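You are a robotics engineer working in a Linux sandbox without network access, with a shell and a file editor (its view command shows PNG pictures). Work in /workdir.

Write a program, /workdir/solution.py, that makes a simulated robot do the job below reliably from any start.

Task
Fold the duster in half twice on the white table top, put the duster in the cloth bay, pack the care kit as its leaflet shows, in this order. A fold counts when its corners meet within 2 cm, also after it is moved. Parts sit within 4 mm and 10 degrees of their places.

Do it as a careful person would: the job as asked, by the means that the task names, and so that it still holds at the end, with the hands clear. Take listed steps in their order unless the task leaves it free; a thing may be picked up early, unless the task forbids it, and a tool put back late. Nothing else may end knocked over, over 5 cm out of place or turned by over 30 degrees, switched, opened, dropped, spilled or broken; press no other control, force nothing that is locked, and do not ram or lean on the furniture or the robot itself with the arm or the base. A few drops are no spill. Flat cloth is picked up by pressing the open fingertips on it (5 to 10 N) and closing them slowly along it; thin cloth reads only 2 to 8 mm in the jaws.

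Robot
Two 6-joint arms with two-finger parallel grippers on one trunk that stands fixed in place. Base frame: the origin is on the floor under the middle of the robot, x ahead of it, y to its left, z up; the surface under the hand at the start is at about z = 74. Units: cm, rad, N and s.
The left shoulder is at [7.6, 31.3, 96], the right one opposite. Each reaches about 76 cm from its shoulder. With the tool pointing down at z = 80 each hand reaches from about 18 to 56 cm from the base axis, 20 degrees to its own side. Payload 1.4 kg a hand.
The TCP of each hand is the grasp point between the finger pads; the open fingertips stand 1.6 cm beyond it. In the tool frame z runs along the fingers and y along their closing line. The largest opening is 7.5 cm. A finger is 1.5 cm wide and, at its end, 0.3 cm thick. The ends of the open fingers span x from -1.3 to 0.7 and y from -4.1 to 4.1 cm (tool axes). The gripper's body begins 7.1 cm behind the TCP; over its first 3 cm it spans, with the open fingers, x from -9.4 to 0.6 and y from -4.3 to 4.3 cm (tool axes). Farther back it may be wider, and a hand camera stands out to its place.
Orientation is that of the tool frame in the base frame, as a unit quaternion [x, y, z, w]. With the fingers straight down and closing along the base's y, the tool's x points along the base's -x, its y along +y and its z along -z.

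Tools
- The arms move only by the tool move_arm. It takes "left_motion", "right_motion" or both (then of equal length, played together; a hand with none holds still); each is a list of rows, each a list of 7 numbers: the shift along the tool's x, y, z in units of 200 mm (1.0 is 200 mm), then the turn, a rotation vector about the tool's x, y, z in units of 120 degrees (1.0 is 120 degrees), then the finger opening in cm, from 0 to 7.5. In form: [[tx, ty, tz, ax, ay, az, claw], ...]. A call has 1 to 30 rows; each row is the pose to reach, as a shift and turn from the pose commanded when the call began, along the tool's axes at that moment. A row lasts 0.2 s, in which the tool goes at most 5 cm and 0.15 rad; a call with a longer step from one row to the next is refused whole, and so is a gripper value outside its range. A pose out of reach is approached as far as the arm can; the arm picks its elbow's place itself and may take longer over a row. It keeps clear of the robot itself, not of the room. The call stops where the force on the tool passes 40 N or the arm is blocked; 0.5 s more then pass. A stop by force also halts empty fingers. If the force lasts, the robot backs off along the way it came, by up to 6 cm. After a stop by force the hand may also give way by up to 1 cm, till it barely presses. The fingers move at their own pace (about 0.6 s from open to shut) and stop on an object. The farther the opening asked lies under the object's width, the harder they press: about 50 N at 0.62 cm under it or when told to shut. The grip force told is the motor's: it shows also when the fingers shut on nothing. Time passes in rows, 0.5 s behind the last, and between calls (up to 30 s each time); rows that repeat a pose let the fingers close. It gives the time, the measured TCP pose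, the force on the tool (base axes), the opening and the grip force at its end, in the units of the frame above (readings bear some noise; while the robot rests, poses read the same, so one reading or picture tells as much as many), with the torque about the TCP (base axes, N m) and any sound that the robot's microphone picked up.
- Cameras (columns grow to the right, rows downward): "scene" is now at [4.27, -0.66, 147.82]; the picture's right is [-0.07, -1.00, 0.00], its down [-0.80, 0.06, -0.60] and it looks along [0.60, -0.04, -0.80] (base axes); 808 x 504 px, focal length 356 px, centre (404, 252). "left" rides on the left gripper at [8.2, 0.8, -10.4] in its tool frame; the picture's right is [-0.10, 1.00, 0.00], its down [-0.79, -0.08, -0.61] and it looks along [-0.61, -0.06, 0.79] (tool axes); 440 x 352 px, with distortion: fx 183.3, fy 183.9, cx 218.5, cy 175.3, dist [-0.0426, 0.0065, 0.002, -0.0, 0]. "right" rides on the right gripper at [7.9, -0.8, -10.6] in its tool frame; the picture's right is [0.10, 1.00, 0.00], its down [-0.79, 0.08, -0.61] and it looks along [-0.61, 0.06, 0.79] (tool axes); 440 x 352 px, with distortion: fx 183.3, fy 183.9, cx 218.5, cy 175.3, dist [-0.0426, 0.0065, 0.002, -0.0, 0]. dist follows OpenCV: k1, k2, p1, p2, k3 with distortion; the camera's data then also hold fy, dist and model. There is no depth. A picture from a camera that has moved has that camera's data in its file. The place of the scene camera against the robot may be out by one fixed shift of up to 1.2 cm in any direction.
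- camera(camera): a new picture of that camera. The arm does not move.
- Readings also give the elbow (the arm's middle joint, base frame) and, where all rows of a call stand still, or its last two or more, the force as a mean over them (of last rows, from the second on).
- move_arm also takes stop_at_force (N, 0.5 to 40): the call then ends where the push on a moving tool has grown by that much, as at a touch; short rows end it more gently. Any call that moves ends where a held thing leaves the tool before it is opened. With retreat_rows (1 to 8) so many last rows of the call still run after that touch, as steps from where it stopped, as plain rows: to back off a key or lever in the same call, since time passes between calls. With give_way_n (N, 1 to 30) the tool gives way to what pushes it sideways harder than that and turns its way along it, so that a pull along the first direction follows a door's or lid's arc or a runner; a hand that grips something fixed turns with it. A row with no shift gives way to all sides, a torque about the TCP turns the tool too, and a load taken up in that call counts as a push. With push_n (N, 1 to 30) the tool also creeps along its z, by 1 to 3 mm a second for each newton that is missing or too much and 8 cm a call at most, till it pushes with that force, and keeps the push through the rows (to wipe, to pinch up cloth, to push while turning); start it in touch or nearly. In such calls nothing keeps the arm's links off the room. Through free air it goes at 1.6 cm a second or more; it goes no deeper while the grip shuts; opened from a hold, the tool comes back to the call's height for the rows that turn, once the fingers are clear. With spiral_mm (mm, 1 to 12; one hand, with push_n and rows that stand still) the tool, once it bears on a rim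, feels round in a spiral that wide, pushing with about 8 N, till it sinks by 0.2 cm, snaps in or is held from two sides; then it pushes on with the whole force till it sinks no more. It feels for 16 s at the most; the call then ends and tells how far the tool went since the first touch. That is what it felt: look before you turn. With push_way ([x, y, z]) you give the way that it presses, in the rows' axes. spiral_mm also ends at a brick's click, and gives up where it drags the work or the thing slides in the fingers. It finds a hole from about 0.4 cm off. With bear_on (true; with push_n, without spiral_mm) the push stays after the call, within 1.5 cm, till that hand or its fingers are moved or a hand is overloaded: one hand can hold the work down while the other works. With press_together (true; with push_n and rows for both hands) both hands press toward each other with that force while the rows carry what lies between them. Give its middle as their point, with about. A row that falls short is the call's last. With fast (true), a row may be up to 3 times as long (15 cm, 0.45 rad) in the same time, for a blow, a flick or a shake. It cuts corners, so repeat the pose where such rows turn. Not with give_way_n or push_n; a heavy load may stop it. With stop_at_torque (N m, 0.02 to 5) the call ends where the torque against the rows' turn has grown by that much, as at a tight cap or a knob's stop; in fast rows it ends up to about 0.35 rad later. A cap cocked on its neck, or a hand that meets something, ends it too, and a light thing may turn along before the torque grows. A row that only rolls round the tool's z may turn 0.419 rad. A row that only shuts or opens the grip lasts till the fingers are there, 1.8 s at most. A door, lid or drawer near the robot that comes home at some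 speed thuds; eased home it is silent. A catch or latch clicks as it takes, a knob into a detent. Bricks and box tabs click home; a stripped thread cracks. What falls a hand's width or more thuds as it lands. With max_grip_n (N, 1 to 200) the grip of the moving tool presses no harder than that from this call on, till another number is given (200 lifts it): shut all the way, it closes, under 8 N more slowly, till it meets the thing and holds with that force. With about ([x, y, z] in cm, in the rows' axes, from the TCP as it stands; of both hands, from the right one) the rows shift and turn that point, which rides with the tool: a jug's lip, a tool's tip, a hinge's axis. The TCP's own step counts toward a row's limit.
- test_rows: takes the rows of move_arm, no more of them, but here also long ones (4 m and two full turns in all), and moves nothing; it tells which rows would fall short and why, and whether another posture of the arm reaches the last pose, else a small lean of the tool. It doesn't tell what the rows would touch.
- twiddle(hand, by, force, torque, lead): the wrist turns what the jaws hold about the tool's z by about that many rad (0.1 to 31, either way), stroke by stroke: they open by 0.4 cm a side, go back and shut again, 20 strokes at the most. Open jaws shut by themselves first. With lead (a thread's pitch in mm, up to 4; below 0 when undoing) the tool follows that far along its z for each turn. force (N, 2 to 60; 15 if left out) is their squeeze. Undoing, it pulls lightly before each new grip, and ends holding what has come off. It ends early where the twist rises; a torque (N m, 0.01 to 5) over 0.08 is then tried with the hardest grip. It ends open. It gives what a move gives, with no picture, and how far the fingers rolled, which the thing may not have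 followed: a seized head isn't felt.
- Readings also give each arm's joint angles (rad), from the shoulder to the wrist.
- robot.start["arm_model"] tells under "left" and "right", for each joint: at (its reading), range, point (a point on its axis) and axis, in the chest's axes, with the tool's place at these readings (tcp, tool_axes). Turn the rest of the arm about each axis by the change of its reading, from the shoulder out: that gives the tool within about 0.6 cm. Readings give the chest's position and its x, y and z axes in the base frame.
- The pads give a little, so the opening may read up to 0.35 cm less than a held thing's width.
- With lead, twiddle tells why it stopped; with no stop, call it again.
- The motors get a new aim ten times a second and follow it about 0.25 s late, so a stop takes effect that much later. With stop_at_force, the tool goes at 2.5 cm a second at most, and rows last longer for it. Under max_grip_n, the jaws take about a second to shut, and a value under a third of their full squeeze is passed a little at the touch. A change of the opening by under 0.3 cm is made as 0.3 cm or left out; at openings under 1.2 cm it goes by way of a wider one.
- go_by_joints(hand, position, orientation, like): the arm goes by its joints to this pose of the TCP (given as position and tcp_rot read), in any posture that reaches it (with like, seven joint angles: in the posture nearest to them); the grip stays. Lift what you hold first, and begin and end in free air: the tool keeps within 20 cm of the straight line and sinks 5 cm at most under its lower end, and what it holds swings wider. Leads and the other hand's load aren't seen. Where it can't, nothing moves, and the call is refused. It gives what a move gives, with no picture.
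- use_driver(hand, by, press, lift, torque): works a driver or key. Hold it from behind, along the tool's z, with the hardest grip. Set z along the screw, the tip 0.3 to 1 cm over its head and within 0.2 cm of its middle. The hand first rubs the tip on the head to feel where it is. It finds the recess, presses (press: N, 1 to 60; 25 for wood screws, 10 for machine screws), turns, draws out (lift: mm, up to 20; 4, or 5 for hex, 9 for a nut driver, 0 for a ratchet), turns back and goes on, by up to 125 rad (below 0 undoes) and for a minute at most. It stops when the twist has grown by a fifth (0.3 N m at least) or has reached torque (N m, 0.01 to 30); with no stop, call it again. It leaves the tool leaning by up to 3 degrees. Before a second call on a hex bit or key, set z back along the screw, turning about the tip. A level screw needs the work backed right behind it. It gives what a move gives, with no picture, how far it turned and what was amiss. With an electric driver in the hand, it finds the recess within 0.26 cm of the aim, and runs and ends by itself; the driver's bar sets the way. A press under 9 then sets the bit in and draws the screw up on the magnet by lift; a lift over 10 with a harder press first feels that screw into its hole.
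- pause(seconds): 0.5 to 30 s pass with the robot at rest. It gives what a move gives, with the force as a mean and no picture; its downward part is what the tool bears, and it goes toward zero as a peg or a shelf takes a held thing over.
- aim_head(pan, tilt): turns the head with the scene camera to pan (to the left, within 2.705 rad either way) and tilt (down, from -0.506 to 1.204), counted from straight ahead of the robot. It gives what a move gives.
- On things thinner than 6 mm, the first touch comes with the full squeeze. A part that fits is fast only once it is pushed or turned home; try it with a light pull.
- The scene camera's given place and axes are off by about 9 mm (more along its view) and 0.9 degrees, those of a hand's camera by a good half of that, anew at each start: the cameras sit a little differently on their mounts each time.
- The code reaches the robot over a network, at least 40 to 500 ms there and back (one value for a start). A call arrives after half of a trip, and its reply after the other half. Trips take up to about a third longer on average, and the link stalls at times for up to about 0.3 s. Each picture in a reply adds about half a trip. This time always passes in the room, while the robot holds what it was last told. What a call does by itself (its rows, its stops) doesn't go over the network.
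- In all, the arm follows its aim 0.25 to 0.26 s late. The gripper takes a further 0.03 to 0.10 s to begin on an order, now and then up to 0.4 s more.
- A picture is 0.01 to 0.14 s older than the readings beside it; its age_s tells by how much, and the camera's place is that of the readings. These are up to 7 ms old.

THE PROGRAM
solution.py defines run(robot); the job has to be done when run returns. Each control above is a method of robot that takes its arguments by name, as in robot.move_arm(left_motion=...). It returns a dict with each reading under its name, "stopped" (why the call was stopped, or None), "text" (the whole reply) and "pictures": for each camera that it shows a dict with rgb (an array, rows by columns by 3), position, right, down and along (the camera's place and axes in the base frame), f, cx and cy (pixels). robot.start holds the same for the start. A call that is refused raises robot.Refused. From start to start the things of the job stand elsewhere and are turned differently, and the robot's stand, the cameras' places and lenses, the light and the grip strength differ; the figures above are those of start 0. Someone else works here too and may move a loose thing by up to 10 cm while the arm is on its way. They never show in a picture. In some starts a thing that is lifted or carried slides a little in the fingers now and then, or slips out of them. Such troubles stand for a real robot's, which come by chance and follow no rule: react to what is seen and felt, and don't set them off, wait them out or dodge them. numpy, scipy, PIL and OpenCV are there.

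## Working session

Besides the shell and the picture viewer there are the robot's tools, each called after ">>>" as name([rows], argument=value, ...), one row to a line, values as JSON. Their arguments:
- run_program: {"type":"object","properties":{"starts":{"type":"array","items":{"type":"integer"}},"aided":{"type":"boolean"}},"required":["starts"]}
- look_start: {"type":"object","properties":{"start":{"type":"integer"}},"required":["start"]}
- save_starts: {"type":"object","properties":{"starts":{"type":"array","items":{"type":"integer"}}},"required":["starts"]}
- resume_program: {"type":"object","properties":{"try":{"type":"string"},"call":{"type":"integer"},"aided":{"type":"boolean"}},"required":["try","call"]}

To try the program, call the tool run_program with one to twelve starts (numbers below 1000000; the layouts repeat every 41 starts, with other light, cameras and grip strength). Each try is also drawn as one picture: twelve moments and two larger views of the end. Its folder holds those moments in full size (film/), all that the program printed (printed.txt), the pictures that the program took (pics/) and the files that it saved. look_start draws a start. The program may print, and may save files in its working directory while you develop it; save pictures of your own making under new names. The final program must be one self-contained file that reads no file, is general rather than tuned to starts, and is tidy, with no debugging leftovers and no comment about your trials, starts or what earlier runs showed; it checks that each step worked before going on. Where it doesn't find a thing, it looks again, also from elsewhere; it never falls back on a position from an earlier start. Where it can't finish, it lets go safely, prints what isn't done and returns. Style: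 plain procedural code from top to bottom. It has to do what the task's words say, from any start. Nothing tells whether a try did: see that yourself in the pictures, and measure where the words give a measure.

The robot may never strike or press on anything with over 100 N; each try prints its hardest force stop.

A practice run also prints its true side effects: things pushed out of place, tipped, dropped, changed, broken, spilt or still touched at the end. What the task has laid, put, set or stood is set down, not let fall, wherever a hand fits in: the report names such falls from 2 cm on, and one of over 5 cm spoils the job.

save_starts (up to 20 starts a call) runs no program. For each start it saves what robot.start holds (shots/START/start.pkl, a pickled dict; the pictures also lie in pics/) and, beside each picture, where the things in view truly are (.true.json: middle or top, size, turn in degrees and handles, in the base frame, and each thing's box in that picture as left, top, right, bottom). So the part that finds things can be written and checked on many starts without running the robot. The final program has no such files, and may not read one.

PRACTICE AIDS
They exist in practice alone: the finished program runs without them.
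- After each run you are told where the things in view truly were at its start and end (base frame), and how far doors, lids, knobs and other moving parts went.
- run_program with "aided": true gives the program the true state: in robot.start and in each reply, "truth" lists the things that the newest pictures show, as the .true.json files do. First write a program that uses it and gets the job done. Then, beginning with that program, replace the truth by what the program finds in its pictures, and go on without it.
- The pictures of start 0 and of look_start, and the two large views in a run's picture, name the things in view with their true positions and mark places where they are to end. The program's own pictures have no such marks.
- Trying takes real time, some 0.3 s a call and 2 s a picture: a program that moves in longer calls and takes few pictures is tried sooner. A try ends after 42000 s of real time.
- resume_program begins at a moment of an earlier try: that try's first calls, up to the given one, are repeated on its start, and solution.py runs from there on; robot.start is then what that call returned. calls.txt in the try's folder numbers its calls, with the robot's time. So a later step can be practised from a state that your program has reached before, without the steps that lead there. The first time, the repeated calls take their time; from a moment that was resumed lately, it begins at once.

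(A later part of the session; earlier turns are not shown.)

```bash
cd /workdir/dev; sed -n 500,1008p e_cloth.py
```

```text
    def ways(stations):
        return {near: [holding(near, spot, height, tool(angle_of(across), 0.3)) for spot, height in stations],
                far: [holding(far, spot + span * across, max(height, 3.5), tool(bearing(far, spot + span * across)))
                      for spot, height in stations]}

    carry_cloth({hand: [raised(S["aim"][hand], 8.0)] for hand in SIDE})
    carry_cloth(ways([(start + 8 * way + [2, 0], HANGS + 6), (start, HANGS + 6)]))
    stations = ((0, HANGS + 1.5), (2, HANGS - 1), (HANGS + 1, 3.5), (HANGS + 4, 0.8))
    carry_cloth(ways([(start + way * gone, height) for gone, height in stations]))
    let_go(*SIDE, wide=5.0)
    S["trailing"] = start


def by_corner(outline, corner, way):
    """Takes a square corner and the straight edge that leaves it this way round."""
    leg = leg_of(outline, corner, way, 0, 26)
    near, far = sorted(SIDE, key=lambda hand: SIDE[hand] * (leg[81] - corner["tip"])[1])
    at_corner = edge_hold(near, corner, way, 0.3, openness(outline) < 0.6)
    for k in (81, 89, 73, 95) if at_corner else ():
        spot = leg[k] + 3.0 * way * left_of(unit(leg[k + 8] - leg[k - 8]))
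        holds = {near: at_corner, far: hold_at(far, spot, bearing(far, spot) + np.array([0, 0.5, -0.5, 1, -1]), 0.0)}
        if fit_together(holds):
            top("turn", pts=[hold["spot"] for hold in holds.values()], outline=outline); print("TURN", near, way)  # DEV
            turn_out(near, far, holds, way != SIDE[near])
            return True
    return False


def end_hold(hand, end, other):
    """The plan for pinching a point that sticks out, facing the other hand's point."""
    along = other - end["tip"]
    inward = unit(end["inward"] + 0.3 * unit(along))
    return hold_at(hand, end["tip"] + OFF_TIP * inward, [angle_of(inward + weight * unit(along)) for weight in (0.5, 2, 9)],
                   pitch_for(norm(along) - 4))


def by_ends(outline, left, right):
    """Takes two points that stick out and lays the duster out between them."""
    holds = {"left": end_hold("left", left, right["tip"]), "right": end_hold("right", right, left["tip"])}
    if not fit_together(holds):
        return False
    top("ends", pts=[hold["spot"] for hold in holds.values()], outline=outline); print("ENDS")  # DEV
    take_up(holds)
    lay_out(max(norm(between_hands()) - 1, 15.0))
    let_go(*SIDE)
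    return True


def by_point(outline, edge, inward):
    """One hand takes the top layer near the border and draws the duster across the zone. The other one takes the
    corner that trails, and both lay it out."""
    for hand in sorted(SIDE, key=lambda hand: norm(edge - BASE[hand][:2]) + 15 * SIDE[hand] * inward[1]):
        hold = hold_at(hand, edge + 4.2 * inward, angle_of(inward) + np.array([0, 0.5, -0.5, math.pi, 1, -1]), 0.1, 4.6)
        if hold:
            break
    else:
        return False
    top("trail", pts=[hold["spot"]], outline=outline); print("TRAIL")  # DEV
    take_up({hand: hold})
    carry_cloth({hand: trailing_way(hand)}, 3.5)
    other, held = other_hand(hand), tip_of(hand)[:2]
    tail = max(corners_of(see_cloth("tail")), key=lambda end: norm(end["tip"] - held), default=None)
    hold = tail and norm(tail["tip"] - held) > 18 and end_hold(other, tail, held)
    if hold and gap(hand) < 0.45:
        take_up({other: hold})
        lay_out(max(norm(between_hands()) - 1, 15.0))
        let_go(*SIDE)
    else:
        let_go(hand)
        S["trailing"] = tail["tip"] if tail else S["zone"]
    return True


def near_corners(outline):
    """The corners that face the robot if the duster lies nearly square, whether they show or not; else None."""
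    middle, angle, length, width = rectangle_of(outline)
    ahead = heading(wrap(angle, math.pi / 2))
    across = np.ptp(outline @ left_of(ahead))
    if openness(outline) < 0.7 or area_of(outline) < 0.85 * length * width or abs(across - CLOTH) > 1.5:
        return None
    corners = end_corners(middle + ahead * (((outline - middle) @ ahead).min() + 0.3), -ahead, across - 0.6)
    return {hand: dict(corner, ear=math.sqrt(2) * np.linalg.norm(outline - corner["tip"], axis=1).min())
            for hand, corner in corners.items()}


def ways_to_spread(outline):
    """What the duster might be taken by: (merit, the step, its arguments)."""
    corners, middle, is_open, found = corners_of(outline), outline.mean(0), openness(outline) > 0.33, []
    for first in corners:
        from_tail, flaw = norm(first["tip"] - S["trailing"]), min(first["flaw"], 1.5)
        found.append((8 + 25 * (not is_open) + 0.5 * norm(first["tip"] - middle) - 0.2 * from_tail - 2 * flaw, by_point,
                      (first["tip"], unit(first["inward"] + unit(middle - first["tip"])))))
        for way in (1, -1):
            rough = line_of(leg_of(outline, first, way, 1, 21))[2]
            if flaw < 1 and rough < 0.55 and is_open:
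                found.append((39 - 8 * flaw - 0.3 * from_tail - 10 * rough, by_corner, (first, way)))
        for second in corners:
            between, along = first["tip"] - second["tip"], (second["index"] - first["index"]) % len(outline) * SPACING
            length, flaws = norm(between), (flaw, min(second["flaw"], 1.5))
            if unit(between)[1] > 0.5 and length > 17:
                merit = min(length, 28) - 4 * sum(flaws) - 0.3 * (first["tip"] + second["tip"] - 2 * middle)[0]
                found.append((merit - 10 * (along > length + 8 and openness(outline) > 0.6), by_ends, (first, second)))
                if max(flaws) < 1.1 and 24.5 < length < CLOTH + 1.4 and 21 < along < length + 1.5 and openness(outline) > 0.45:
                    merit = 65 if length > CLOTH - 1.2 else 40
                    found.append((merit - sum(flaws), by_edge, ({"left": first, "right": second},)))
    if near_corners(outline):
        found.append((52, by_edge, (near_corners(outline),)))
    for k in range(0, len(outline), 16):
        found.append((0.0, by_point, (outline[k - 4], left_of(unit(outline[k] - outline[k - 8])))))
    return found


def spread_more(outline, chance):
    """Makes the most promising step towards a duster that hangs by one hem; chance varies the choice."""
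    def rank(way):
        return chance * S["dice"].normal() - way[0] + 15 * (way[1] is not by_corner and way[1].__name__ == S["last step"])

    for _, step, arguments in sorted(ways_to_spread(outline), key=rank):
        if step(outline, *arguments):
            S["last step"] = step.__name__
            return
    raise Failed("the duster lies out of reach")


# ---------------------------------------------------------------- folding

# How far short of the far end, and how high, the hands pass as they lay half of the duster down and turn back over it.
FOLDING = [(1, HANGS - 0.9), (5, 23), (10.5, 20), (15, 17.3), (18.3, 14.5), (16, 11), (13, 9.2), (9.5, 6.3, 0.3 * TRAIL)]


def end_corners(end, outward, width):
    """By hand, the corners of an end of this width as they should be."""
    along = left_of(outward) * np.sign(outward[0])
    return {hand: {"tip": end + side * width / 2 * along, "inward": unit(-outward - side * along), "legs": 7.0}
            for hand, side in SIDE.items()}


def open_along(way, steps, hands=tuple(SIDE)):
    """Lets go of what was laid down going this way. The fingers on that side keep their place while the others open;
    each step gives the opening, and how far the hands have gone on and up."""
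    start, frames = {hand: S["aim"][hand] for hand in hands}, []
    for opening, ahead, up in steps:
        frames.append({})
        for hand, (p, R) in start.items():
            tip = placed(TIP, (p, R)) + R[:, 1] * np.sign(R[:2, 1] @ -way) * opening / 2 + at(way * ahead, up)
            frames[-1][hand] = (*holding(hand, tip[:2], tip[2] - S["felt table"][hand], R), opening)
    play(frames)


def slip_off(way, reach=5.0):
    """The fingers open a little as they go on, so that the hem unrolls between them and slides out."""
    steps = [(0.7, 0.6, 0)] + [(1.5, ahead, 0) for ahead in np.arange(1.4, reach, 0.67)]
    open_along(way, steps + [(1.5, reach + 0.3, 1.0), (1.5, reach + 0.3, 3.5)])


def lay_on(far, span):
    """Lays the hem that the hands hold on the far corners. Gives these as last seen."""
    ahead = -left_of(unit(far["left"]["tip"] - far["right"]["tip"]))
    for stations in ([(HELD + 3.0, 3.1, TRAIL)] * 2, [(HELD + 0.8, 1.6, TRAIL)] + [(HELD, 1.1, TRAIL)] * 2):
        ends = {hand: corner["tip"] + (S["aim"][hand][0] - S["pose"][hand][0])[:2] * [0, 1] for hand, corner in far.items()}
        carry_cloth(facing((ends["left"] + ends["right"]) / 2, ahead, span, stations), 1.2)
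        if len(stations) == 2:
            far = {hand: corner_in(look(hand), dict(corner, legs=4.75), 1.5, CLOTH_Z + 0.2) or corner for hand, corner in far.items()}
    for hand in SIDE: keep(look(hand), "down"); print("DOWN", hand, "tip-far", (tip_of(hand)[:2] - far[hand]["tip"]) @ np.array([ahead, left_of(ahead)]).T, tr() and [(np.array(c) + at(gauge(), 0) - tip_of(hand)).round(1).tolist() for c in tr()[0] if norm(c - tip_of(hand)) < 7])  # DEV
    slip_off(ahead)
    return far, ahead


def pat(corners):
    """A pinch leaves a corner curled. The shut fingertips brush these corners outwards and hold them flat."""
    def poses(inside, height):
        return {hand: holding(hand, corner["tip"] + inside * corner["inward"], levels[hand] + height, tool(-0.5 * SIDE[hand]))
                for hand, corner in corners.items()}

    def run_through(stations, step):
        play(rows_through([{hand: (*pose, 0.0) for hand, pose in poses(*station).items()} for station in stations], step))

    levels = {hand: level_at(corner["tip"]) for hand, corner in corners.items()}
    S["grip"].update({hand: 0.0 for hand in corners})
    travel({hand: [pose] for hand, pose in poses(5.5, 4.0).items()})
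    run_through([(5.5, 1.2)] + [(5.5, -0.4)] * 3, 1.0)
    levels = {hand: tip_of(hand)[2] - S["felt table"][hand] for hand in corners}
    print("   pat levels", levels, [S["last"][hand + "_ft_force"] for hand in corners])  # DEV
    run_through([(5.5, 0.9), (5.5, 0.7), (0.8, 0.6)], 0.7)
    patted("swept", corners)  # DEV
    run_through([(0.8, 1.5), (2.5, 4.0)], 1.5)
    corners = {hand: corner_in(look(hand), corner, 3.0, CLOTH_Z + level_at(corner["tip"])) or corner for hand, corner in corners.items()}
    run_through([(1.3, 2.5)] + [(0.8, -0.6)] * 15, 1.0)
    patted("held", corners)  # DEV
    run_through([(0.8, 1.0), (1.5, 4.0)], 1.5)
    patted("free", corners)  # DEV


def first_fold(span):
    """With a hem in the hands: hangs the duster, lays its lower half down towards the robot and the hem on its far
    end. Tells whether that end came to lie flat; if not, the hands still hold the duster."""
    end = np.array([max(43.0, S["zone"][0] + 14.5), max(0.5, S["zone"][1])])
    carry_cloth(abreast(hanging_stations(end[0] + 8 - S["zone"][0]), span))
    carry_cloth(facing(end, heading(0), span, [(-8, HANGS + 2)] + [(-8, HANGS + 0.8)] * 4 + FOLDING), 1.5)
    far = {hand: corner_in(look(hand), corner, 4.0) for hand, corner in end_corners(end, heading(0), CLOTH).items()}
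    between = all(far.values()) and far["left"]["tip"] - far["right"]["tip"]
    print("FAR", between, norm(between), tr())  # DEV
    if abs(norm(between) - CLOTH - 0.3) > 1.3 or min(corner["fit"] for corner in far.values()) < 0.72:
        return False
    far, ahead = lay_on(far, span)
    S["folds"] = 1
    for hand in SIDE: keep(look(hand), "laid" + hand)  # DEV
    print("LAID", strip_err(ahead))  # DEV
    pat(far)
    S["askew"] = not layers_meet(far, 1.8, 1.9)
    return True


def unfold(outline):
    """Takes the top layer of a first fold that has gone wrong and lays the duster out again."""
    middle, angle, length, width = rectangle_of(outline)
    ahead = heading(angle + math.pi / 2)
    holds = {hand: corner_hold(hand, corner, -SIDE[hand], pitch_for(length - 5), 2.5, 6.6, -2.0)
             for hand, corner in end_corners(middle + ahead * width / 2, ahead, length).items()}
    print("UNFOLD")  # DEV
    if fit_together(holds):
        take_up(holds)
        lay_out(norm(between_hands()), HANGS - 2.2)
        smooth_far_hem()


def turn_strip(outline):
    """Presses both hands on the duster that is folded once and turns it on the table till it points ahead."""
    middle, first, _, _ = rectangle_of(outline)
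    goal, frames = np.array([max(49.0, S["zone"][0] + 17), S["zone"][1] + 1]), []
    for share in [0] * 5 + list(np.linspace(0, 1, 20)) + [1] * 2:
        angle, centre = first * (1 - share), middle + share * (goal - middle)
        frames.append({hand: holding(hand, centre - side * 9 * heading(angle), 0.5, rot([-0.3 * side * math.cos(angle), 0, 0])
                                     @ tool(angle + 0.455 - 0.925 * side)) for hand, side in SIDE.items()})
    S["grip"].update({hand: 0.0 for hand in SIDE})
    approach({hand: raised(pose, 4.0) for hand, pose in frames[0].items()})
    if play(rows_through([{hand: (*raised(pose, up), 0.0) for hand, pose in frames[0].items()} for up in (1.5, 0.3, 0.3)], 2.0)):
        press([{hand: (p - at(give_of(hand, (p, R)), 0) * min(k / 4, 1), R, 0.0) for hand, (p, R) in frame.items()}
               for k, frame in enumerate(frames)], 4)
    travel({hand: [(S["aim"][hand][0] + [0, side, 3.0], S["aim"][hand][1])] for hand, side in SIDE.items()}, 2.0)


def at_hem(ahead, trail, pitch):
    return rot(at(left_of(ahead) * trail, 0)) @ tool(angle_of(ahead) - math.pi / 2, pitch)


def at_crease(ahead, trail, yaw):
    return rot(at(left_of(ahead) * trail, 0)) @ rot(at(0.45 * ahead, 0)) @ tool(angle_of(ahead) + yaw)


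def take_both_layers(corners, ahead):
    """Takes the near end of the strip. A scoop would leave the lower of the two loose corners lying. So the right hand
    lifts the crease, and the left one slides a finger under both hems beside the corners that still lie."""
    def crease_up(share):
        spot = crease + share ** 2 * (3.0 * ahead + 3.0 * along)
        return holding("right", spot, 8.4 * share, at_crease(ahead, 0.4 * share ** 2, 0.0), ahead)

    def under_hem(depth, height, opening=6.0):
        R = at_hem(ahead, -0.6, 0.6)
        lower_tip = at(corner + depth * ahead - 3.7 * along, TABLE_Z + height) + behind
        return lower_tip + R[:, 1] * np.sign(R[:2, 1] @ ahead) * opening / 2 - R @ TIP, R, float(opening)

    along, corner, behind = left_of(ahead), corners["left"]["tip"], np.zeros(3)
    hold = corner_hold("right", corners["right"], 1, 0.12, 2.7, 2.6)
    if hold is None:
        raise LostHold
    take_up({"right": hold}, layers=2)
    crease, S["grip"]["left"] = tip_of("right")[:2], 6.0
    carry_cloth({"right": [crease_up(share) for share in (0.35, 0.6, 0.8, 1, 1)]}, 1.0)
    outline = see_cloth("tent")
    corner = max(outline[np.linalg.norm(outline - corner, axis=1) < 5], default=corner,
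                 key=lambda point: point @ (0.38 * along - 0.92 * ahead)) - 0.55 * ahead
    print("TENT", (corner - corners["left"]["tip"]) @ np.array([ahead, along]).T, tr() and sorted([((np.array(c[:2]) + gauge() - corner) @ np.array([ahead, along]).T).round(1).tolist() for c in tr()[0]], key=norm)[:2])  # DEV
    p, R, _ = under_hem(-1.5, 4.0)
    approach({"left": (p + at(5 * along, 0), R)})
    play(rows_through([{"left": under_hem(-1.5, height)} for height in (3.5, 2.0, 2.0, 2.0)], 1.0))
    behind = np.clip(S["aim"]["left"][0] - S["pose"]["left"][0], -1.5, 1.5)
    print("behind", behind); show("ready", ahead)  # DEV
    play(rows_through([{"left": under_hem(depth, 1.1)} for depth in (-0.7, 1.6, 1.6)], 0.8))
    show("in", ahead)  # DEV
    for height in (1.1, 1.6):
        if play([{"left": under_hem(1.6, height, opening)} for opening in (*np.arange(gap("left"), 0.6, -0.4), 0, 0, 0)]):
            break
    show("shut", ahead)  # DEV
    if not all(map(has_cloth, SIDE)) or gap("left") > 0.3:
        play(rows_through([{"left": under_hem(-3, 4.0, 3.0)}], 0.5))
        travel({"right": [crease_up(share) for share in (0.8, 0.6, 0.4, 0.15)]}, 1.0)
        raise LostHold


def with_strip(corner, span, stations):
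    """The ways of the hands that hold the strip's end, through stations: how far short of this far left corner, how
    high, and how much the fingers trail. The twist of the crease in the right hand takes up some cloth."""
    ahead = heading(angle_of(corner["inward"]) + 0.75 * math.pi)
    left = corner["tip"] - 4.2 * left_of(ahead)
    right = left - span * left_of(ahead)
    return {"left": [holding("left", left - short * ahead, height, at_hem(ahead, trail, 0.3), ahead)
                     for short, height, trail in stations],
            "right": [holding("right", right - short * ahead, 0.85 * height, at_crease(ahead, max(trail, 0.4), -1.1), ahead)
                      for short, height, trail in stations]}


def second_fold(outline):
    """Folds the strip into a square: takes its near end, draws the strip into reach, and lays that end on the far one."""
    middle, angle, length, width = rectangle_of(outline)
    ahead = heading(angle)
    corners = end_corners(middle - ahead * length / 2, -ahead, width)
    set_layers(ahead); S["P0"] = corners["left"]["tip"]; print("START", layers(ahead))  # DEV
    take_both_layers(corners, ahead)
    S["askew"], span = True, norm(tip_of("left") - tip_of("right")) + TAUT
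    drawn = max(42.0, S["zone"][0] + 14) - corners["left"]["tip"][0]
    far = {"tip": corners["left"]["tip"] + drawn * ahead, "inward": heading(angle - 0.75 * math.pi), "legs": 4.75}
    carry_cloth(with_strip(far, span, [(drawn - 4, 6.5, -0.2), (13, 12.5, 0), (18.5, 15.8, 0)]), 1.5)
    for reach, stations in ((7.0, [(16, 11.8, 0), (12, 10.2, 0.1), (8.5, 7.6, 0.35)]), (2.5, [(4.7, 4.2, TRAIL)] * 2),
                            (1.5, [(2.4, 2.4, TRAIL)] + [(2.2, 1.4, TRAIL)] * 2)):
        show("lay", ahead)  # DEV
        seen = corner_in(look("left"), far, reach, CLOTH_Z + 0.3)
        far = seen or far
        behind = (S["aim"]["left"][0] - S["pose"]["left"][0])[:2] * [0, 1]
        carry_cloth(with_strip(dict(far, tip=far["tip"] + behind), span, stations), 1.3)
    show("down", ahead)  # DEV
    ahead = heading(angle_of(far["inward"]) + 0.75 * math.pi)
    open_along(ahead, [(0.8, 0.4, 0), (1.6, 1, 0), (2.4, 1.6, 0), (3.2, 2.2, 0.2), (4, 3, 0.6), (4, 3.5, 1.6), (4, 3.8, 3), (4, 3.8, 4)])
    S.update({"folds": 2, "askew": False, "open corner": angle_of(-far["inward"])})
    keep(look("left"), "Lreleased"); print("RELEASED", layers(ahead))  # DEV


# ---------------------------------------------------------------- putting the duster in the bay

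# The way of the fingers that tow the duster over the rim: x and y from the middle of the bay, and the height.
TOWING = [(-9.2, 14.5, 6), (-7.6, 10.7, 7), (-5.6, 6.9, 6.5), (-1.8, 1.1, 5.2), (0.6, -2, 3.4), (3.6, -5.2, 1.6)]


def diagonal_of(outline):
    """The middle of the folded duster, and the way from there to its open corner."""
    middle, angle, length, width = rectangle_of(outline)
    S["open corner"] += wrap(angle + math.pi / 4 - S["open corner"], math.pi / 2)
    out = heading(S["open corner"])
    return middle, out * (width + length) / math.sqrt(8)


def from_bay(x, y):
    return placed(np.array([BAY_X + x, y, 0]), S["caddy"])[:2]


def beside_bay():
    """Where the middle of the folded duster lies before it is towed into the bay."""
    return np.maximum(from_bay(-14, 24.5), [27.0, -math.inf])


def turn_to_bay():
    """How far the folded duster has to turn for the corner where its creases meet to point at the bay."""
    return wrap(angle_of(S["caddy"][1][:, 0]) + 2.21 - S["open corner"])


def is_beside_bay(outline):
    middle, _ = diagonal_of(outline)
    return norm(middle - beside_bay()) < 4.5 and abs(turn_to_bay()) < 0.4


def slide_to_bay(outline):
    """Presses the open fingertips on the folded duster and slides it beside the bay."""
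    middle, diagonal = diagonal_of(outline)
    turn = turn_to_bay()
    poses = [holding("right", middle + share * (beside_bay() - middle), 0.7,
                     tool(bearing("right", (middle + beside_bay()) / 2) + turn * (share - 0.5)))
             for share in list(np.linspace(0, 1, 27)) + [1] * 3]
    S["grip"]["right"] = 7.0
    approach({"right": raised(poses[0], 4.0)})
    if play(rows_through([{"right": (*raised(poses[0], up), 7.0)} for up in (1.5, 0.5, 0.5)], 2.0)):
        bear_evenly({"right": poses[0]}, 4)
        p0, R0 = S["aim"]["right"]
        press([{"right": (p + p0 - poses[0][0], R0 @ poses[0][1].T @ R, 7.0)} for p, R in poses], 4)
        S["open corner"] += turn
    st("right", "slid")  # DEV
    straight("right", *raised(S["aim"]["right"], 5.0), step=1.5)


def stow(outline):
    """Scoops up the corner where both creases meet, which holds all layers alike, and tows the duster into the bay."""
    middle, diagonal = diagonal_of(outline)
    inward, depth = unit(diagonal), 5.0
    hold = hold_at("right", middle - diagonal + inward * (depth - OUTSIDE) / 2,
                   angle_of(inward) - math.pi / 2 + np.array([0, 0.2, -0.2, -0.4]), 0.1, depth + OUTSIDE,
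                   {"tip": middle - diagonal, "inward": inward}, inward)
    if hold is None:
        raise LostHold
    R, turn = take_up({"right": hold}, 8, 4)["right"]["pose"][1], turn_to_bay() + 0.1
    watch("right", "got"); print("GOT", layers(heading(S["open corner"] - math.pi / 4)))  # DEV
    way = [holding("right", tip_of("right")[:2] - 2 * inward, 3.0, R)]
    way += [holding("right", from_bay(x, y), height, rot([0, 0, turn]) @ R) for x, y, height in TOWING]
    carry_cloth({"right": way}, 1.3)
    S.update({"folds": 3, "open corner": S["open corner"] + turn})
    watch("right", "tow"); print("TOW", layers(heading(S["open corner"] - math.pi / 4)))  # DEV
    steps = [(opening, opening, 0) for opening in (0.6, 1.2, 1.8, 2.4, 3, 3)] + [(3, 3, up) for up in (1.5, 3, 5, 7)]
    open_along(-heading(S["open corner"]), steps, ["right"])


def corner_views(corners):
    """Close pictures of these corners, from outside and from so low down that the edges of the layers show."""
    poses = {}
    for hand, corner in corners.items():
        spot = corner["tip"] + 6.5 * corner["inward"]
        yaw = bearing(hand, spot) + np.clip(wrap(angle_of(corner["inward"]) - bearing(hand, spot)), -1.7, 1.7)
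        poses[hand] = holding(hand, spot, 2.4 + 8 * level_at(spot), tool(yaw, 0.62 - 0.5 * level_at(spot)))
        S["grip"][hand] = OPEN
    if all(norm(pose[0] - S["aim"][hand][0]) < 12 for hand, pose in poses.items()):
        travel({hand: [raised(pose, 1.5), pose, pose] for hand, pose in poses.items()})
    else:
        approach(poses)
    return {hand: look(hand) for hand in corners}


def edge_marks(light):
    """Where this even picture of a corner shows sharp lines; those along its rows or columns may be faint."""
    detail, marks = cv2.GaussianBlur(light, (0, 0), 1.5) - cv2.GaussianBlur(light, (0, 0), 3.2), 0
    for across, down, least in ((0.1, 0.1, 0.014), (12, 0.1, 0.011), (0.1, 12, 0.011)):
        drawn_out = cv2.GaussianBlur(detail, (0, 0), sigmaX=across, sigmaY=down)
        contrast = cv2.GaussianBlur(np.hypot(drawn_out, 3 * np.hypot(*np.gradient(drawn_out))), (0, 0), 1.5)
        crest = contrast > 0.7 * cv2.dilate(contrast, np.ones((15, 15))) * (across != down)
        marks |= np.uint8(crest & (contrast > max(least, 2.6 * np.median(contrast[100:, 100:]))))
    _, labels, sizes, _ = cv2.connectedComponentsWithStats(marks)
    return marks * (sizes[:, 2:4].max(1) > 24)[labels]


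def top_corner(view, corner, z):
    """The corner of the top layer: the nearest point to the outline's corner that can be reached from well inside
    without crossing an edge."""
    legs = np.array([heading(angle_of(corner["inward"]) + side * math.pi / 4) for side in (1, -1)])
    spots = corner["tip"] + np.dstack(np.meshgrid(*[np.arange(-2, 8, 0.05)] * 2)) @ legs
    light = np.log(np.float32(view["rgb"]) + 10) @ np.float32([0.4, 0.4, 0.2])
    marks = edge_marks(sample(light, project(view, np.dstack([spots, np.full(spots.shape[:2], z)]))))
    smooth = cv2.erode(1 - marks, np.ones((31, 31)), borderValue=0)
    smooth[:45] = smooth[:, :45] = 0
    labels = cv2.connectedComponents(smooth)[1]
    inner = labels[140:, 140:]
    if not inner.any():
        return spots[-1, -1]
    top = cv2.dilate(np.uint8(labels == np.bincount(inner[inner > 0]).argmax()), np.ones((43, 43)))
    return spots[top > 0][np.linalg.norm(spots[top > 0] - corner["tip"], axis=1).argmin()]


def layers_meet(corners, short, over=math.inf):
    """Whether at these corners the top layer ends less than short from the outline's corner, and less than over
    from where the corner is given."""
    views, meet = corner_views(corners), True
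    for hand, corner in corners.items():
        z = CLOTH_Z + 0.2 + level_at(corner["tip"] + 5 * corner["inward"])
        seen = corner_in(views[hand], dict(corner, legs=6.0), 3.0, z)
        tip = seen and top_corner(views[hand], seen, z)
        meet &= bool(seen and norm(tip - seen["tip"]) < short and norm(tip - corner["tip"]) < over)
        checked(hand, views[hand], corners, seen, tip)  # DEV
    meet = oracle(meet)  # DEV
    return meet


def open_corner(outline):
    middle, diagonal = diagonal_of(outline)
    return {"tip": middle + diagonal, "inward": -unit(diagonal)}


def is_strip(outline):
    _, _, length, width = rectangle_of(outline)
    print("is_strip", width, length, area_of(outline) / (width * length))  # DEV
    return 13.9 < width < 15.7 and 28 < length < 31.5 and area_of(outline) > 0.9 * width * length


def is_square(outline):
    _, _, length, width = rectangle_of(outline)
    print("is_square", width, length, area_of(outline) / (width * length))  # DEV
    return 13.5 < width and length < 16.3 and area_of(outline) > 0.84 * width * length


def is_in_bay(outline):
    return np.abs(in_caddy_frame(outline) - [BAY_X, 0]).max() < BAY_HALF + 0.6


# ---------------------------------------------------------------- the cloth's place

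def choose_zone():
    """The middle of the near end of the patch of table on which the duster is spread."""
    x, y = S["table"]
    S["zone"] = np.array([max(25.0, x - 33), max(y + 1.5, -1.5)])
    S["felt table"] = {hand: TABLE_Z for hand in SIDE}


def in_zone(spots, extra=0.0):
    x, y = (spots - S["zone"]).T
    return (x < 40 + extra) & (y < 26 + extra)


def note_duster(outline):
    (x, y), sizes, angle = cv2.minAreaRect(np.float32(outline))
    S["duster"] = ((np.array([x, y, TABLE_Z]), rot([0, 0, math.radians(angle)])), np.append(sizes, 4.4) / 2, False)


def clear_zone():
    """Stands the parts that are in the duster's way farther to the left."""
    for _ in range(16):
        check_parts()
        extra = {name: 5.0 if name == "bottle" else PARTS[name]["size"][0] / 2 - 1 for name in S["parts"]}
        names = [name for name, pose in S["parts"].items() if in_zone(pose[0][:2], extra[name])]
        names.sort(key=lambda name: (name != "bottle", norm(S["parts"][name][0][:2] - BASE["left"][:2])))
        if not any(shift_part("left", name, S["zone"] + [8, 40], lambda spots: ~in_zone(spots, extra[name] + 1.5))
                   for name in names):
            print("zone left with", names)  # DEV
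            break
        park("left")
```

```bash
cd /workdir/dev; cat f_run.py; cat dbg2.py dbg3.py dbg4.py
```

```text
# ---------------------------------------------------------------- the job

CLOTH_STEPS = 90


def start_again(outline):
    """Forgets the folds that have gone wrong, and notes a place where the duster has a free corner."""
    middle, angle, length, width = rectangle_of(outline)
    print("REJECTED", S["folds"], dists())  # DEV
    if S["folds"] == 1:
        S["trailing"] = middle + left_of(heading(angle)) * width / 2 - heading(angle) * length / 2
    else:
        S["trailing"] = open_corner(outline)["tip"]
    was_strip = S["folds"] == 1 and abs(angle) > 1.1 and length > 27 and width < 18
    S.update(folds=0, chance=0.0)
    if was_strip:
        unfold(outline)


def work_on_duster(outline, losses):
    """Makes the next step with the duster as it lies. Tells whether it lies folded in the bay."""
    folds, (middle, angle, _, _) = S["folds"] * (losses < 4 and not S["askew"]), rectangle_of(outline)
    if folds == 3 and is_in_bay(outline) and is_square(outline) and layers_meet({"right": open_corner(outline)}, 2.0):
        return True
    if folds == 2 and is_square(outline) and is_beside_bay(outline):
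        stow(outline)
    elif folds == 2 and is_square(outline) and layers_meet({"left": open_corner(outline)}, 2.75):
        slide_to_bay(outline)
    elif folds == 1 and is_strip(outline):
        (turn_strip if abs(angle) > 0.2 or middle[0] < 47 else second_fold)(outline)
    elif S["folds"]:
        start_again(outline)
    else:
        S["chance"] = min(S["chance"] + 0.5, 5.0)
        spread_more(outline, S["chance"] + 4 * losses)
    return False


def fold_and_stow():
    """Works on the duster, looking at it before each step, till it lies folded in the bay."""
    S.update({"dice": np.random.default_rng(0), "folds": 0, "askew": False, "chance": 0.0, "last step": "", "trailing": S["zone"]})
    losses = 0
    for _ in range(CLOTH_STEPS):
        try:
            withdraw()
            outline = see_cloth("loop")
            note_duster(outline)
            each_round(outline)  # DEV
            if work_on_duster(outline, losses):
                S["duster"] = None
                return
            losses = 0
        except LostHold:
            lost()  # DEV
            lay_aside()
            losses += 1
    raise Failed("the duster does not lie folded in the cloth bay")


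def get_ready():
    """Finds everything and makes room for the work."""
    survey_things(calibrate())
    S["caddy's first y"] = S["caddy"][0][1]
    choose_zone()
    park(*SIDE)
    note_duster(see_cloth())
    bring_pockets_in_reach()
    read_labels()
    park(*SIDE)


def put_caddy_back():
    slide_caddy_sideways(S["caddy's first y"])


def free_hands():
    """After a step that could not be finished: lowers what a hand still holds till it rests, lets go and withdraws."""
    note(S["robot"].pause(seconds=0.5))
    resync(*SIDE)
    for hand in SIDE:
        if gap(hand) > S["grip"][hand] + 0.07 and S["last"][hand + "_gripper_force"] > 8:
            straight(hand, at(S["aim"][hand][0], TABLE_Z + 3), step=0.5, stop_at_force=6)
            set_grip([hand], [min(gap(hand) + 2, OPEN)] * 4)
            straight(hand, *raised(S["aim"][hand], 8.0))
    park(*SIDE)


def attempt(what, step, *arguments):
    """Makes a step of the job. If it fails, frees the hands and says so. Tells whether it is done."""
    try:
        step(*arguments)
        return True
    except (Failed, S["robot"].Refused) as reason:
        print(f"Not done: {what} ({reason}).")
        free_hands()
        return False


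def run(robot):
    begin(robot)
    if not attempt("the whole job", get_ready):
        return
    attempt("making room for the duster", clear_zone)
    attempt("folding the duster and putting it in the cloth bay", fold_and_stow)
    for name in 2 * list(PARTS):
        if name not in S["packed"]:
            attempt(f"packing the part '{name}'", pack, name)
    attempt("putting the caddy back", put_caddy_back)
    park(*SIDE)
    print("In the cloth bay:", "the folded duster." if S["duster"] is None else "nothing.", "Packed:", ", ".join(S["packed"]))


import pickle, builtins
_LOGF=open('log.txt','w')
def print(*a):
    builtins.print('%6.1f'%S.get('last',{}).get('time',0),*a,file=_LOGF); _LOGF.flush()
np.set_printoptions(suppress=True,precision=2,linewidth=200)
d=math.radians
_N=[0]
TN={'pot':'touch up pot','tin':'green beeswax tin','bottle':'worktop oil bottle','cork':'cork block',**{c:c+' filler stick' for c in ("black", "brown", "yellow", "white")}}
def tr():
    t=S.get('truth',{}).get('duster')
    return t and (t['own_corners'],t['lies_open'],t['top_z'])
def keep(cam,tag,pts=(),shapes=(),k=1):
    _N[0]+=1
    im=cv2.resize(cam['rgb'][:,:,::-1],None,fx=k,fy=k,interpolation=cv2.INTER_CUBIC).copy()
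    for p in pts:
        u=(project(cam,p)+.5)*k-.5; cv2.drawMarker(im,(int(round(u[0])),int(round(u[1]))),(255,0,0),cv2.MARKER_CROSS,9,1)
    for sh,pose in shapes:
        _,px,_,ok=edges_seen(sh,cam,pose[0][None],pose[1])
        for u in (px[ok]+.5)*k-.5: cv2.circle(im,(int(round(u[0])),int(round(u[1]))),0,(255,255,0),-1)
    cv2.imwrite(f's{_N[0]:03d}_{tag}.png',im if cam['name']=='scene' else im[::-1,::-1])
def snap(name='scene',tag=''):
    c=picture(name); keep(c,name+tag); print('snap',_N[0],name,tag,tr()); return c
def st(h,tag=''):
    l=S['last']; print(tag,h,'p',S['pose'][h][0],'aim',S['aim'][h][0],'F',l[h+'_ft_force'],'T',l[h+'_wrist_torque'],'gap',l[h+'_finger_gap'],l[h+'_gripper_force'],l['stopped'])
def top(tag='',cam=None,pts=(),k=7,c=None):
    cam=cam or picture('scene'); _N[0]+=1
    c=c if c is not None else S['zone']['middle']
    x1,y1=c[0]+25,c[1]+25
    X,Y=np.meshgrid(x1-np.arange(50*k)/k,y1-np.arange(50*k)/k,indexing='ij')
    im=sample(cam['rgb'],project(cam,np.stack([X,Y,0*X+74.2],-1)))[:,:,::-1].copy()
    t=S['truth'].get('duster')
    if t:
        for i,q in enumerate(t['own_corners']): cv2.putText(im,str(i),(int((y1-q[1])*k)-4,int((x1-q[0])*k)+4),0,0.5,(255,0,0),1)
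    for q in pts: cv2.drawMarker(im,(int((y1-q[1])*k),int((x1-q[0])*k)),(0,160,0),cv2.MARKER_CROSS,9,1)
    cv2.imwrite(f's{_N[0]:03d}_{tag}.png',im)
    print('top',_N[0],tag,tr())
    return cam
def dist():
    if not tr(): return
    C=np.array(tr()[0]); print('   dist',[round(norm(C[i]-C[j]),1) for i,j in((0,1),(1,2),(2,3),(3,0),(0,2),(1,3))])
def dump(tag):
    pickle.dump({k:v for k,v in S.items() if k not in('robot','last')},open(f'state_{tag}.pkl','wb'))

def top(tag='',cam=None,outline=None,k=6,c=None,pts=()):
    cam=cam or picture('scene'); _N[0]+=1
    c=c if c is not None else S['zone']+[14,0]
    x1,y1=c[0]+24,c[1]+25
    X,Y=np.meshgrid(x1-np.arange(48*k)/k,y1-np.arange(50*k)/k,indexing='ij')
    im=sample(cam['rgb'],project(cam,np.stack([X,Y,0*X+74.2],-1)))[:,:,::-1].copy()
    px=lambda q:(int((y1-q[1])*k),int((x1-q[0])*k))
    t=S['truth'].get('duster'); off=gauge()
    if t:
        for i,q in enumerate(t['own_corners']):
            u=px(np.array(q[:2])+off); cv2.putText(im,str(i),(u[0]-4,u[1]+4),0,0.45,(255,0,0),1)
    if outline is not None:
        for q in corners_of(outline):
            if q['flaw']<1.5: cv2.line(im,px(q['tip']-q['inward']*2.5),px(q['tip']-q['inward']*1),(0,160,0) if q['flaw']<1 else (0,0,255),2)
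    for q in pts: cv2.drawMarker(im,px(q),(0,160,0),cv2.MARKER_CROSS,9,1)
    cv2.imwrite(f's{_N[0]:03d}_T{tag}.png',im)
    print('top',_N[0],tag,tr(),'area',outline is not None and round(area_of(outline)), dists())
    return cam
def gauge():
    t=S['truth'].get('care kit caddy')
    if t and 'gauge' not in S: S['gauge']=S['caddy'][0][:2]-t['centre'][:2]
    return S.get('gauge',np.zeros(2))
def dists():
    if not tr(): return
    C=np.array(tr()[0]); return [round(norm(C[i]-C[j]),1) for i,j in((0,1),(1,2),(2,3),(3,0),(0,2),(1,3))]
def near_corner(p):
    if not tr(): return
    E=np.array(tr()[0])[:,:2]+gauge()-p; i=int(np.linalg.norm(E,axis=1).argmin()); return i,E[i].round(1)
def resume(robot,run,tag):
    begin(robot); keepers={k:S[k] for k in('robot','last')}
    S.update(pickle.load(open(f'/workdir/runs/{run}/state_{tag}.pkl','rb'))); S.update(keepers); note(robot.start)
def mark(tag):
    note(S['robot'].pause(seconds=0.5)); dump(tag); print('MARK',tag)
def watch(hand, tag):
    keep(look(hand), hand + '_' + tag.replace(' ', '')); print(tag, tr(), dists(), gap(hand), 'tip', tip_of(hand))
def pairs(ahead):
    if not tr(): return
    C=np.array(tr()[0]); A=np.array([[*ahead,0],[*left_of(ahead),0],[0,0,1]]); m=C.mean(0); m[2]=74
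    return 'in frame', ((C-m)@A.T).round(1).tolist()
def variant():
    import os
    for k in range(1000):
        try: os.mkdir(f'/tmp/variant/{k}'); return k
        except FileExistsError: pass
def set_layers(outline):
    if not tr(): return
    C=np.array(tr()[0]); o=np.argsort(C[:,0]); far,near=list(o[2:]),list(o[:2])
    mate={f:next((n for n in near if (n-f)%2),near[0]) for f in far}
    far.sort(key=lambda f:C[f,2]+C[mate[f],2])
    S['layers']=[far[0],far[1],mate[far[1]],mate[far[0]]]
def layers(ahead):
    if not tr() or 'layers' not in S: return
    S['truth']={t['name']:t for t in S['last'].get('truth',[])} if S['last'].get('truth') and 0 else S['truth']
    C=np.array(tr()[0])[S['layers']]; A=np.array([[*ahead,0],[*left_of(ahead),0],[0,0,1]])
    return ' '.join('(%.1f %.1f %.1f)'%tuple(v) for v in ((C-C[0])@A.T)[1:])+' max %.1f'%max(dists())
def sample_view(view,tag,ahead):
    _N[0]+=1
    pickle.dump(dict(view={k:view.get(k) for k in('pose','f','c','dist','rgb','name','gap','tool')},truth=tr(),gauge=gauge(),
        S={k:v for k,v in S.items() if k in('fix','own gripper','caddy','table','parts','layers','open corner','zone','far','pose','felt table')}),open(f'v{_N[0]:03d}_{tag}.pkl','wb'))
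    keep(view,tag); print(tag.upper(),layers(ahead))
def strip_err(ahead):
    if not tr(): return
    C=np.array(tr()[0]); A=np.array([[*ahead,0],[*left_of(ahead),0],[0,0,1]]); Q=(C-C.mean(0))@A.T
    o=np.argsort(-Q[:,1]); out=[]
    for pair in (o[:2],o[2:]):
        b,t=sorted(pair,key=lambda i:C[i,2]); out.append('(%.1f %.1f %.1f)'%tuple(Q[t]-Q[b]))
    return ' '.join(out)
def side_view(hand,corner,ahead,yaw,pitch,tag):
    S['grip'][hand]=OPEN
    R=tool(yaw,pitch); cam=R@np.array([8.0,0,-12.1])
    ok=travel({hand:[holding(hand,corner+heading(yaw)*(1.5),2.6,R)]})
    view=look(hand); S['far']=(corner,ahead); sample_view(view,tag,ahead)
def samples1(end,ahead):
    S.pop('layers',None); S['ahead']=ahead
    watch('left','released'); watch('right','released'); print('FOLDED',strip_err(ahead))
def samples2(end,ahead,width):
    S['ahead']=ahead
    watch('left','released'); print('RELEASED',layers(ahead))
def ironed(hand,tip,outward):
    play([{hand:(S['aim'][hand][0]-at(outward*3.0,0),S['aim'][hand][1],OPEN)}]*4)
    view=look(hand); S['far']=(tip,outward); sample_view(view,('one' if S['folds']==1 else 'two')+hand,S['ahead'])
    print('IRONED',hand,strip_err(S['ahead']) if S['folds']==1 else layers(S['ahead']), 'moved', near_corner(tip))

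def uvz(p):
    O, U = S['frame']
    q = np.atleast_2d(p) - at(O, 74)
    return np.stack([q[:, :2] @ U, q[:, :2] @ -left_of(U), q[:, 2]], 1).round(1).tolist()

def state(tag):
    if not tr(): return
    C = np.array(tr()[0])[S['layers']] + at(gauge(), 0)
    print(tag, uvz(C), 'L', uvz(tip_of('left')), gap('left'), 'max', max(dists()))

def set_layers(U):
    C = np.array(tr()[0]); o = np.argsort(C[:, :2] @ U); far, near = list(o[2:]), list(o[:2])
    mate = {f: next((n for n in near if (n - f) % 2), near[0]) for f in far}
    far.sort(key=lambda f: C[f, 2] + C[mate[f], 2])
    S['layers'] = [far[0], far[1], mate[far[1]], mate[far[0]]]

def samples2(tag, O=None, U=None):
    keep(look('left'), 'f2' + tag)
    if O is not None:
        S['frame'] = (O, U); set_layers(U)
    state(tag.upper())

def packet_views(outline):
    middle, diagonal = diagonal_of(outline)
    U = heading(S['open corner'] + math.pi / 4); V = -left_of(U); S['far'] = (middle, diagonal, outline)
    S['grip']['left'] = OPEN
    for k, (tag, u, v, z, yaw, pitch) in enumerate((('pktop', 3, 0, 6.5, 0, 0.15), ('pklow', 3.5, 1, 2.8, 0, 0.45), ('pkcorner', 5.4, 5.4, 3, -0.785, 0.15))):
        pose = holding('left', middle + u * U + v * V, z, tool(angle_of(-U) + yaw, pitch))
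        if clearance(placed(hand_points(OPEN), pose), obstacles(('duster',))) > 0.5:
            travel({'left': [pose]}) if k else go_over('left', pose)
            sample_view(look('left'), tag, U)
    withdraw(['left'])

def samples1(end, ahead):
    S.pop('layers', None); S['ahead'] = ahead; S['far'] = (end, ahead)
    S['grip'].update(left=OPEN, right=OPEN)
    travel(facing(end, ahead, 25, [(2, 4.0)] * 2))
    for hand in SIDE: sample_view(look(hand), 'one' + hand, ahead)
    print('FOLDED', strip_err(ahead))


def hanging(tag, hands):
    keep(picture('scene'), 'hang' + tag)
    if tr():
        C = np.array(tr()[0]) + at(gauge(), 0)
        print('HANG', tag, len(hands), 'below', (tip_of(list(hands)[0])[2] - C[:, 2]).round(1), dists())

def patted(tag, corners):
    return
    for hand in corners:
        keep(look(hand), 'pat' + tag + hand)
        print('   pat', tag, hand, tip_of(hand) - at(corners[hand]['tip'], 74), S['last'][hand + '_ft_force'],
              tr() and [(np.array(c) + at(gauge() - corners[hand]['tip'], -74)).round(1).tolist() for c in tr()[0] if norm(c[:2] - corners[hand]['tip']) < 9])

def samples3(tag):
    for hand in SIDE: keep(look(hand), 'sq' + tag + hand)
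    print('SQ', tag, layers(heading(0)), gap('left'), gap('right'), tip_of('left'), tip_of('right'), tr() and tr()[0][S['layers'][0]])

def tent(tag, ahead):
    sample_view(look('left'), 'tent' + tag, ahead) if tag == 'raised' else keep(look('left'), 'tent' + tag)
    if tag in ('raised', 'up'): keep(look('right'), 'tentR' + tag)
    if tr():
        A = np.array([[*ahead, 0], [*-left_of(ahead), 0], [0, 0, 1]]); O = at(tip_of('left')[:2], 74)
        C = np.array(tr()[0])[S['layers']] + at(gauge(), 0)
        print('TENT', tag, 'top/bottom', ((C[2:] - O) @ A.T).round(1).tolist(), 'tipz %.2f' % (tip_of('left')[2] - 74), 'K', ((tip_of('right') - O) @ A.T).round(1), 'F', S['last']['left_ft_force'][2], gap('left'), gap('right'), 'far', C[0].round(1))

def near_corner3(p):
    if not tr(): return
    E = np.array(tr()[0]) + at(gauge(), 0) - p; i = int(np.linalg.norm(E, axis=1).argmin()); return i, E[i].round(1).tolist()

def show(tag, a):
    keep(look('left'), 'L' + tag)
    if not tr(): return
    A = np.array([[*a, 0], [*-left_of(a), 0], [0, 0, 1]]); O = at(S['P0'], 74)
    C = np.array(tr()[0])[S['layers']] + at(gauge(), 0)
    print('SHOW', tag, 'top/bot', ((C[2:] - O) @ A.T).round(1).tolist(), 'L', ((tip_of('left') - O) @ A.T).round(1), 'K', ((tip_of('right') - O) @ A.T).round(1),
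          'in tool', ((C[2:] - tip_of('left')) @ S['pose']['left'][1]).round(1).tolist(), 'F', S['last']['left_ft_force'][2], gap('left'), gap('right'), 'far', ((C[:2] - O) @ A.T).round(1).tolist())


def more_views(hand, corner):
    S['far'] = {hand: corner}; S['grip'][hand] = OPEN; lv = level_at(corner['tip'] + 5 * corner['inward'])
    for k, (inside, height, pitch) in enumerate(((6.5, 2.4 + 8 * lv, 0.62 - 0.5 * lv), (8, 2.2 + 3 * lv, 0.15), (7, 2.2 + 3 * lv, -0.3))):
        spot = corner['tip'] + inside * corner['inward']
        yaw = bearing(hand, spot) + np.clip(wrap(angle_of(corner["inward"]) - bearing(hand, spot)), -1.7, 1.7)
        pose = holding(hand, spot, height, tool(yaw, pitch))
        travel({hand: [pose] * 2}) if k else approach({hand: pose})
        sample_view(look(hand), 'mv%d_%d%s' % (k, S['folds'], hand), heading(S.get('open corner', 0) - math.pi / 4))
```

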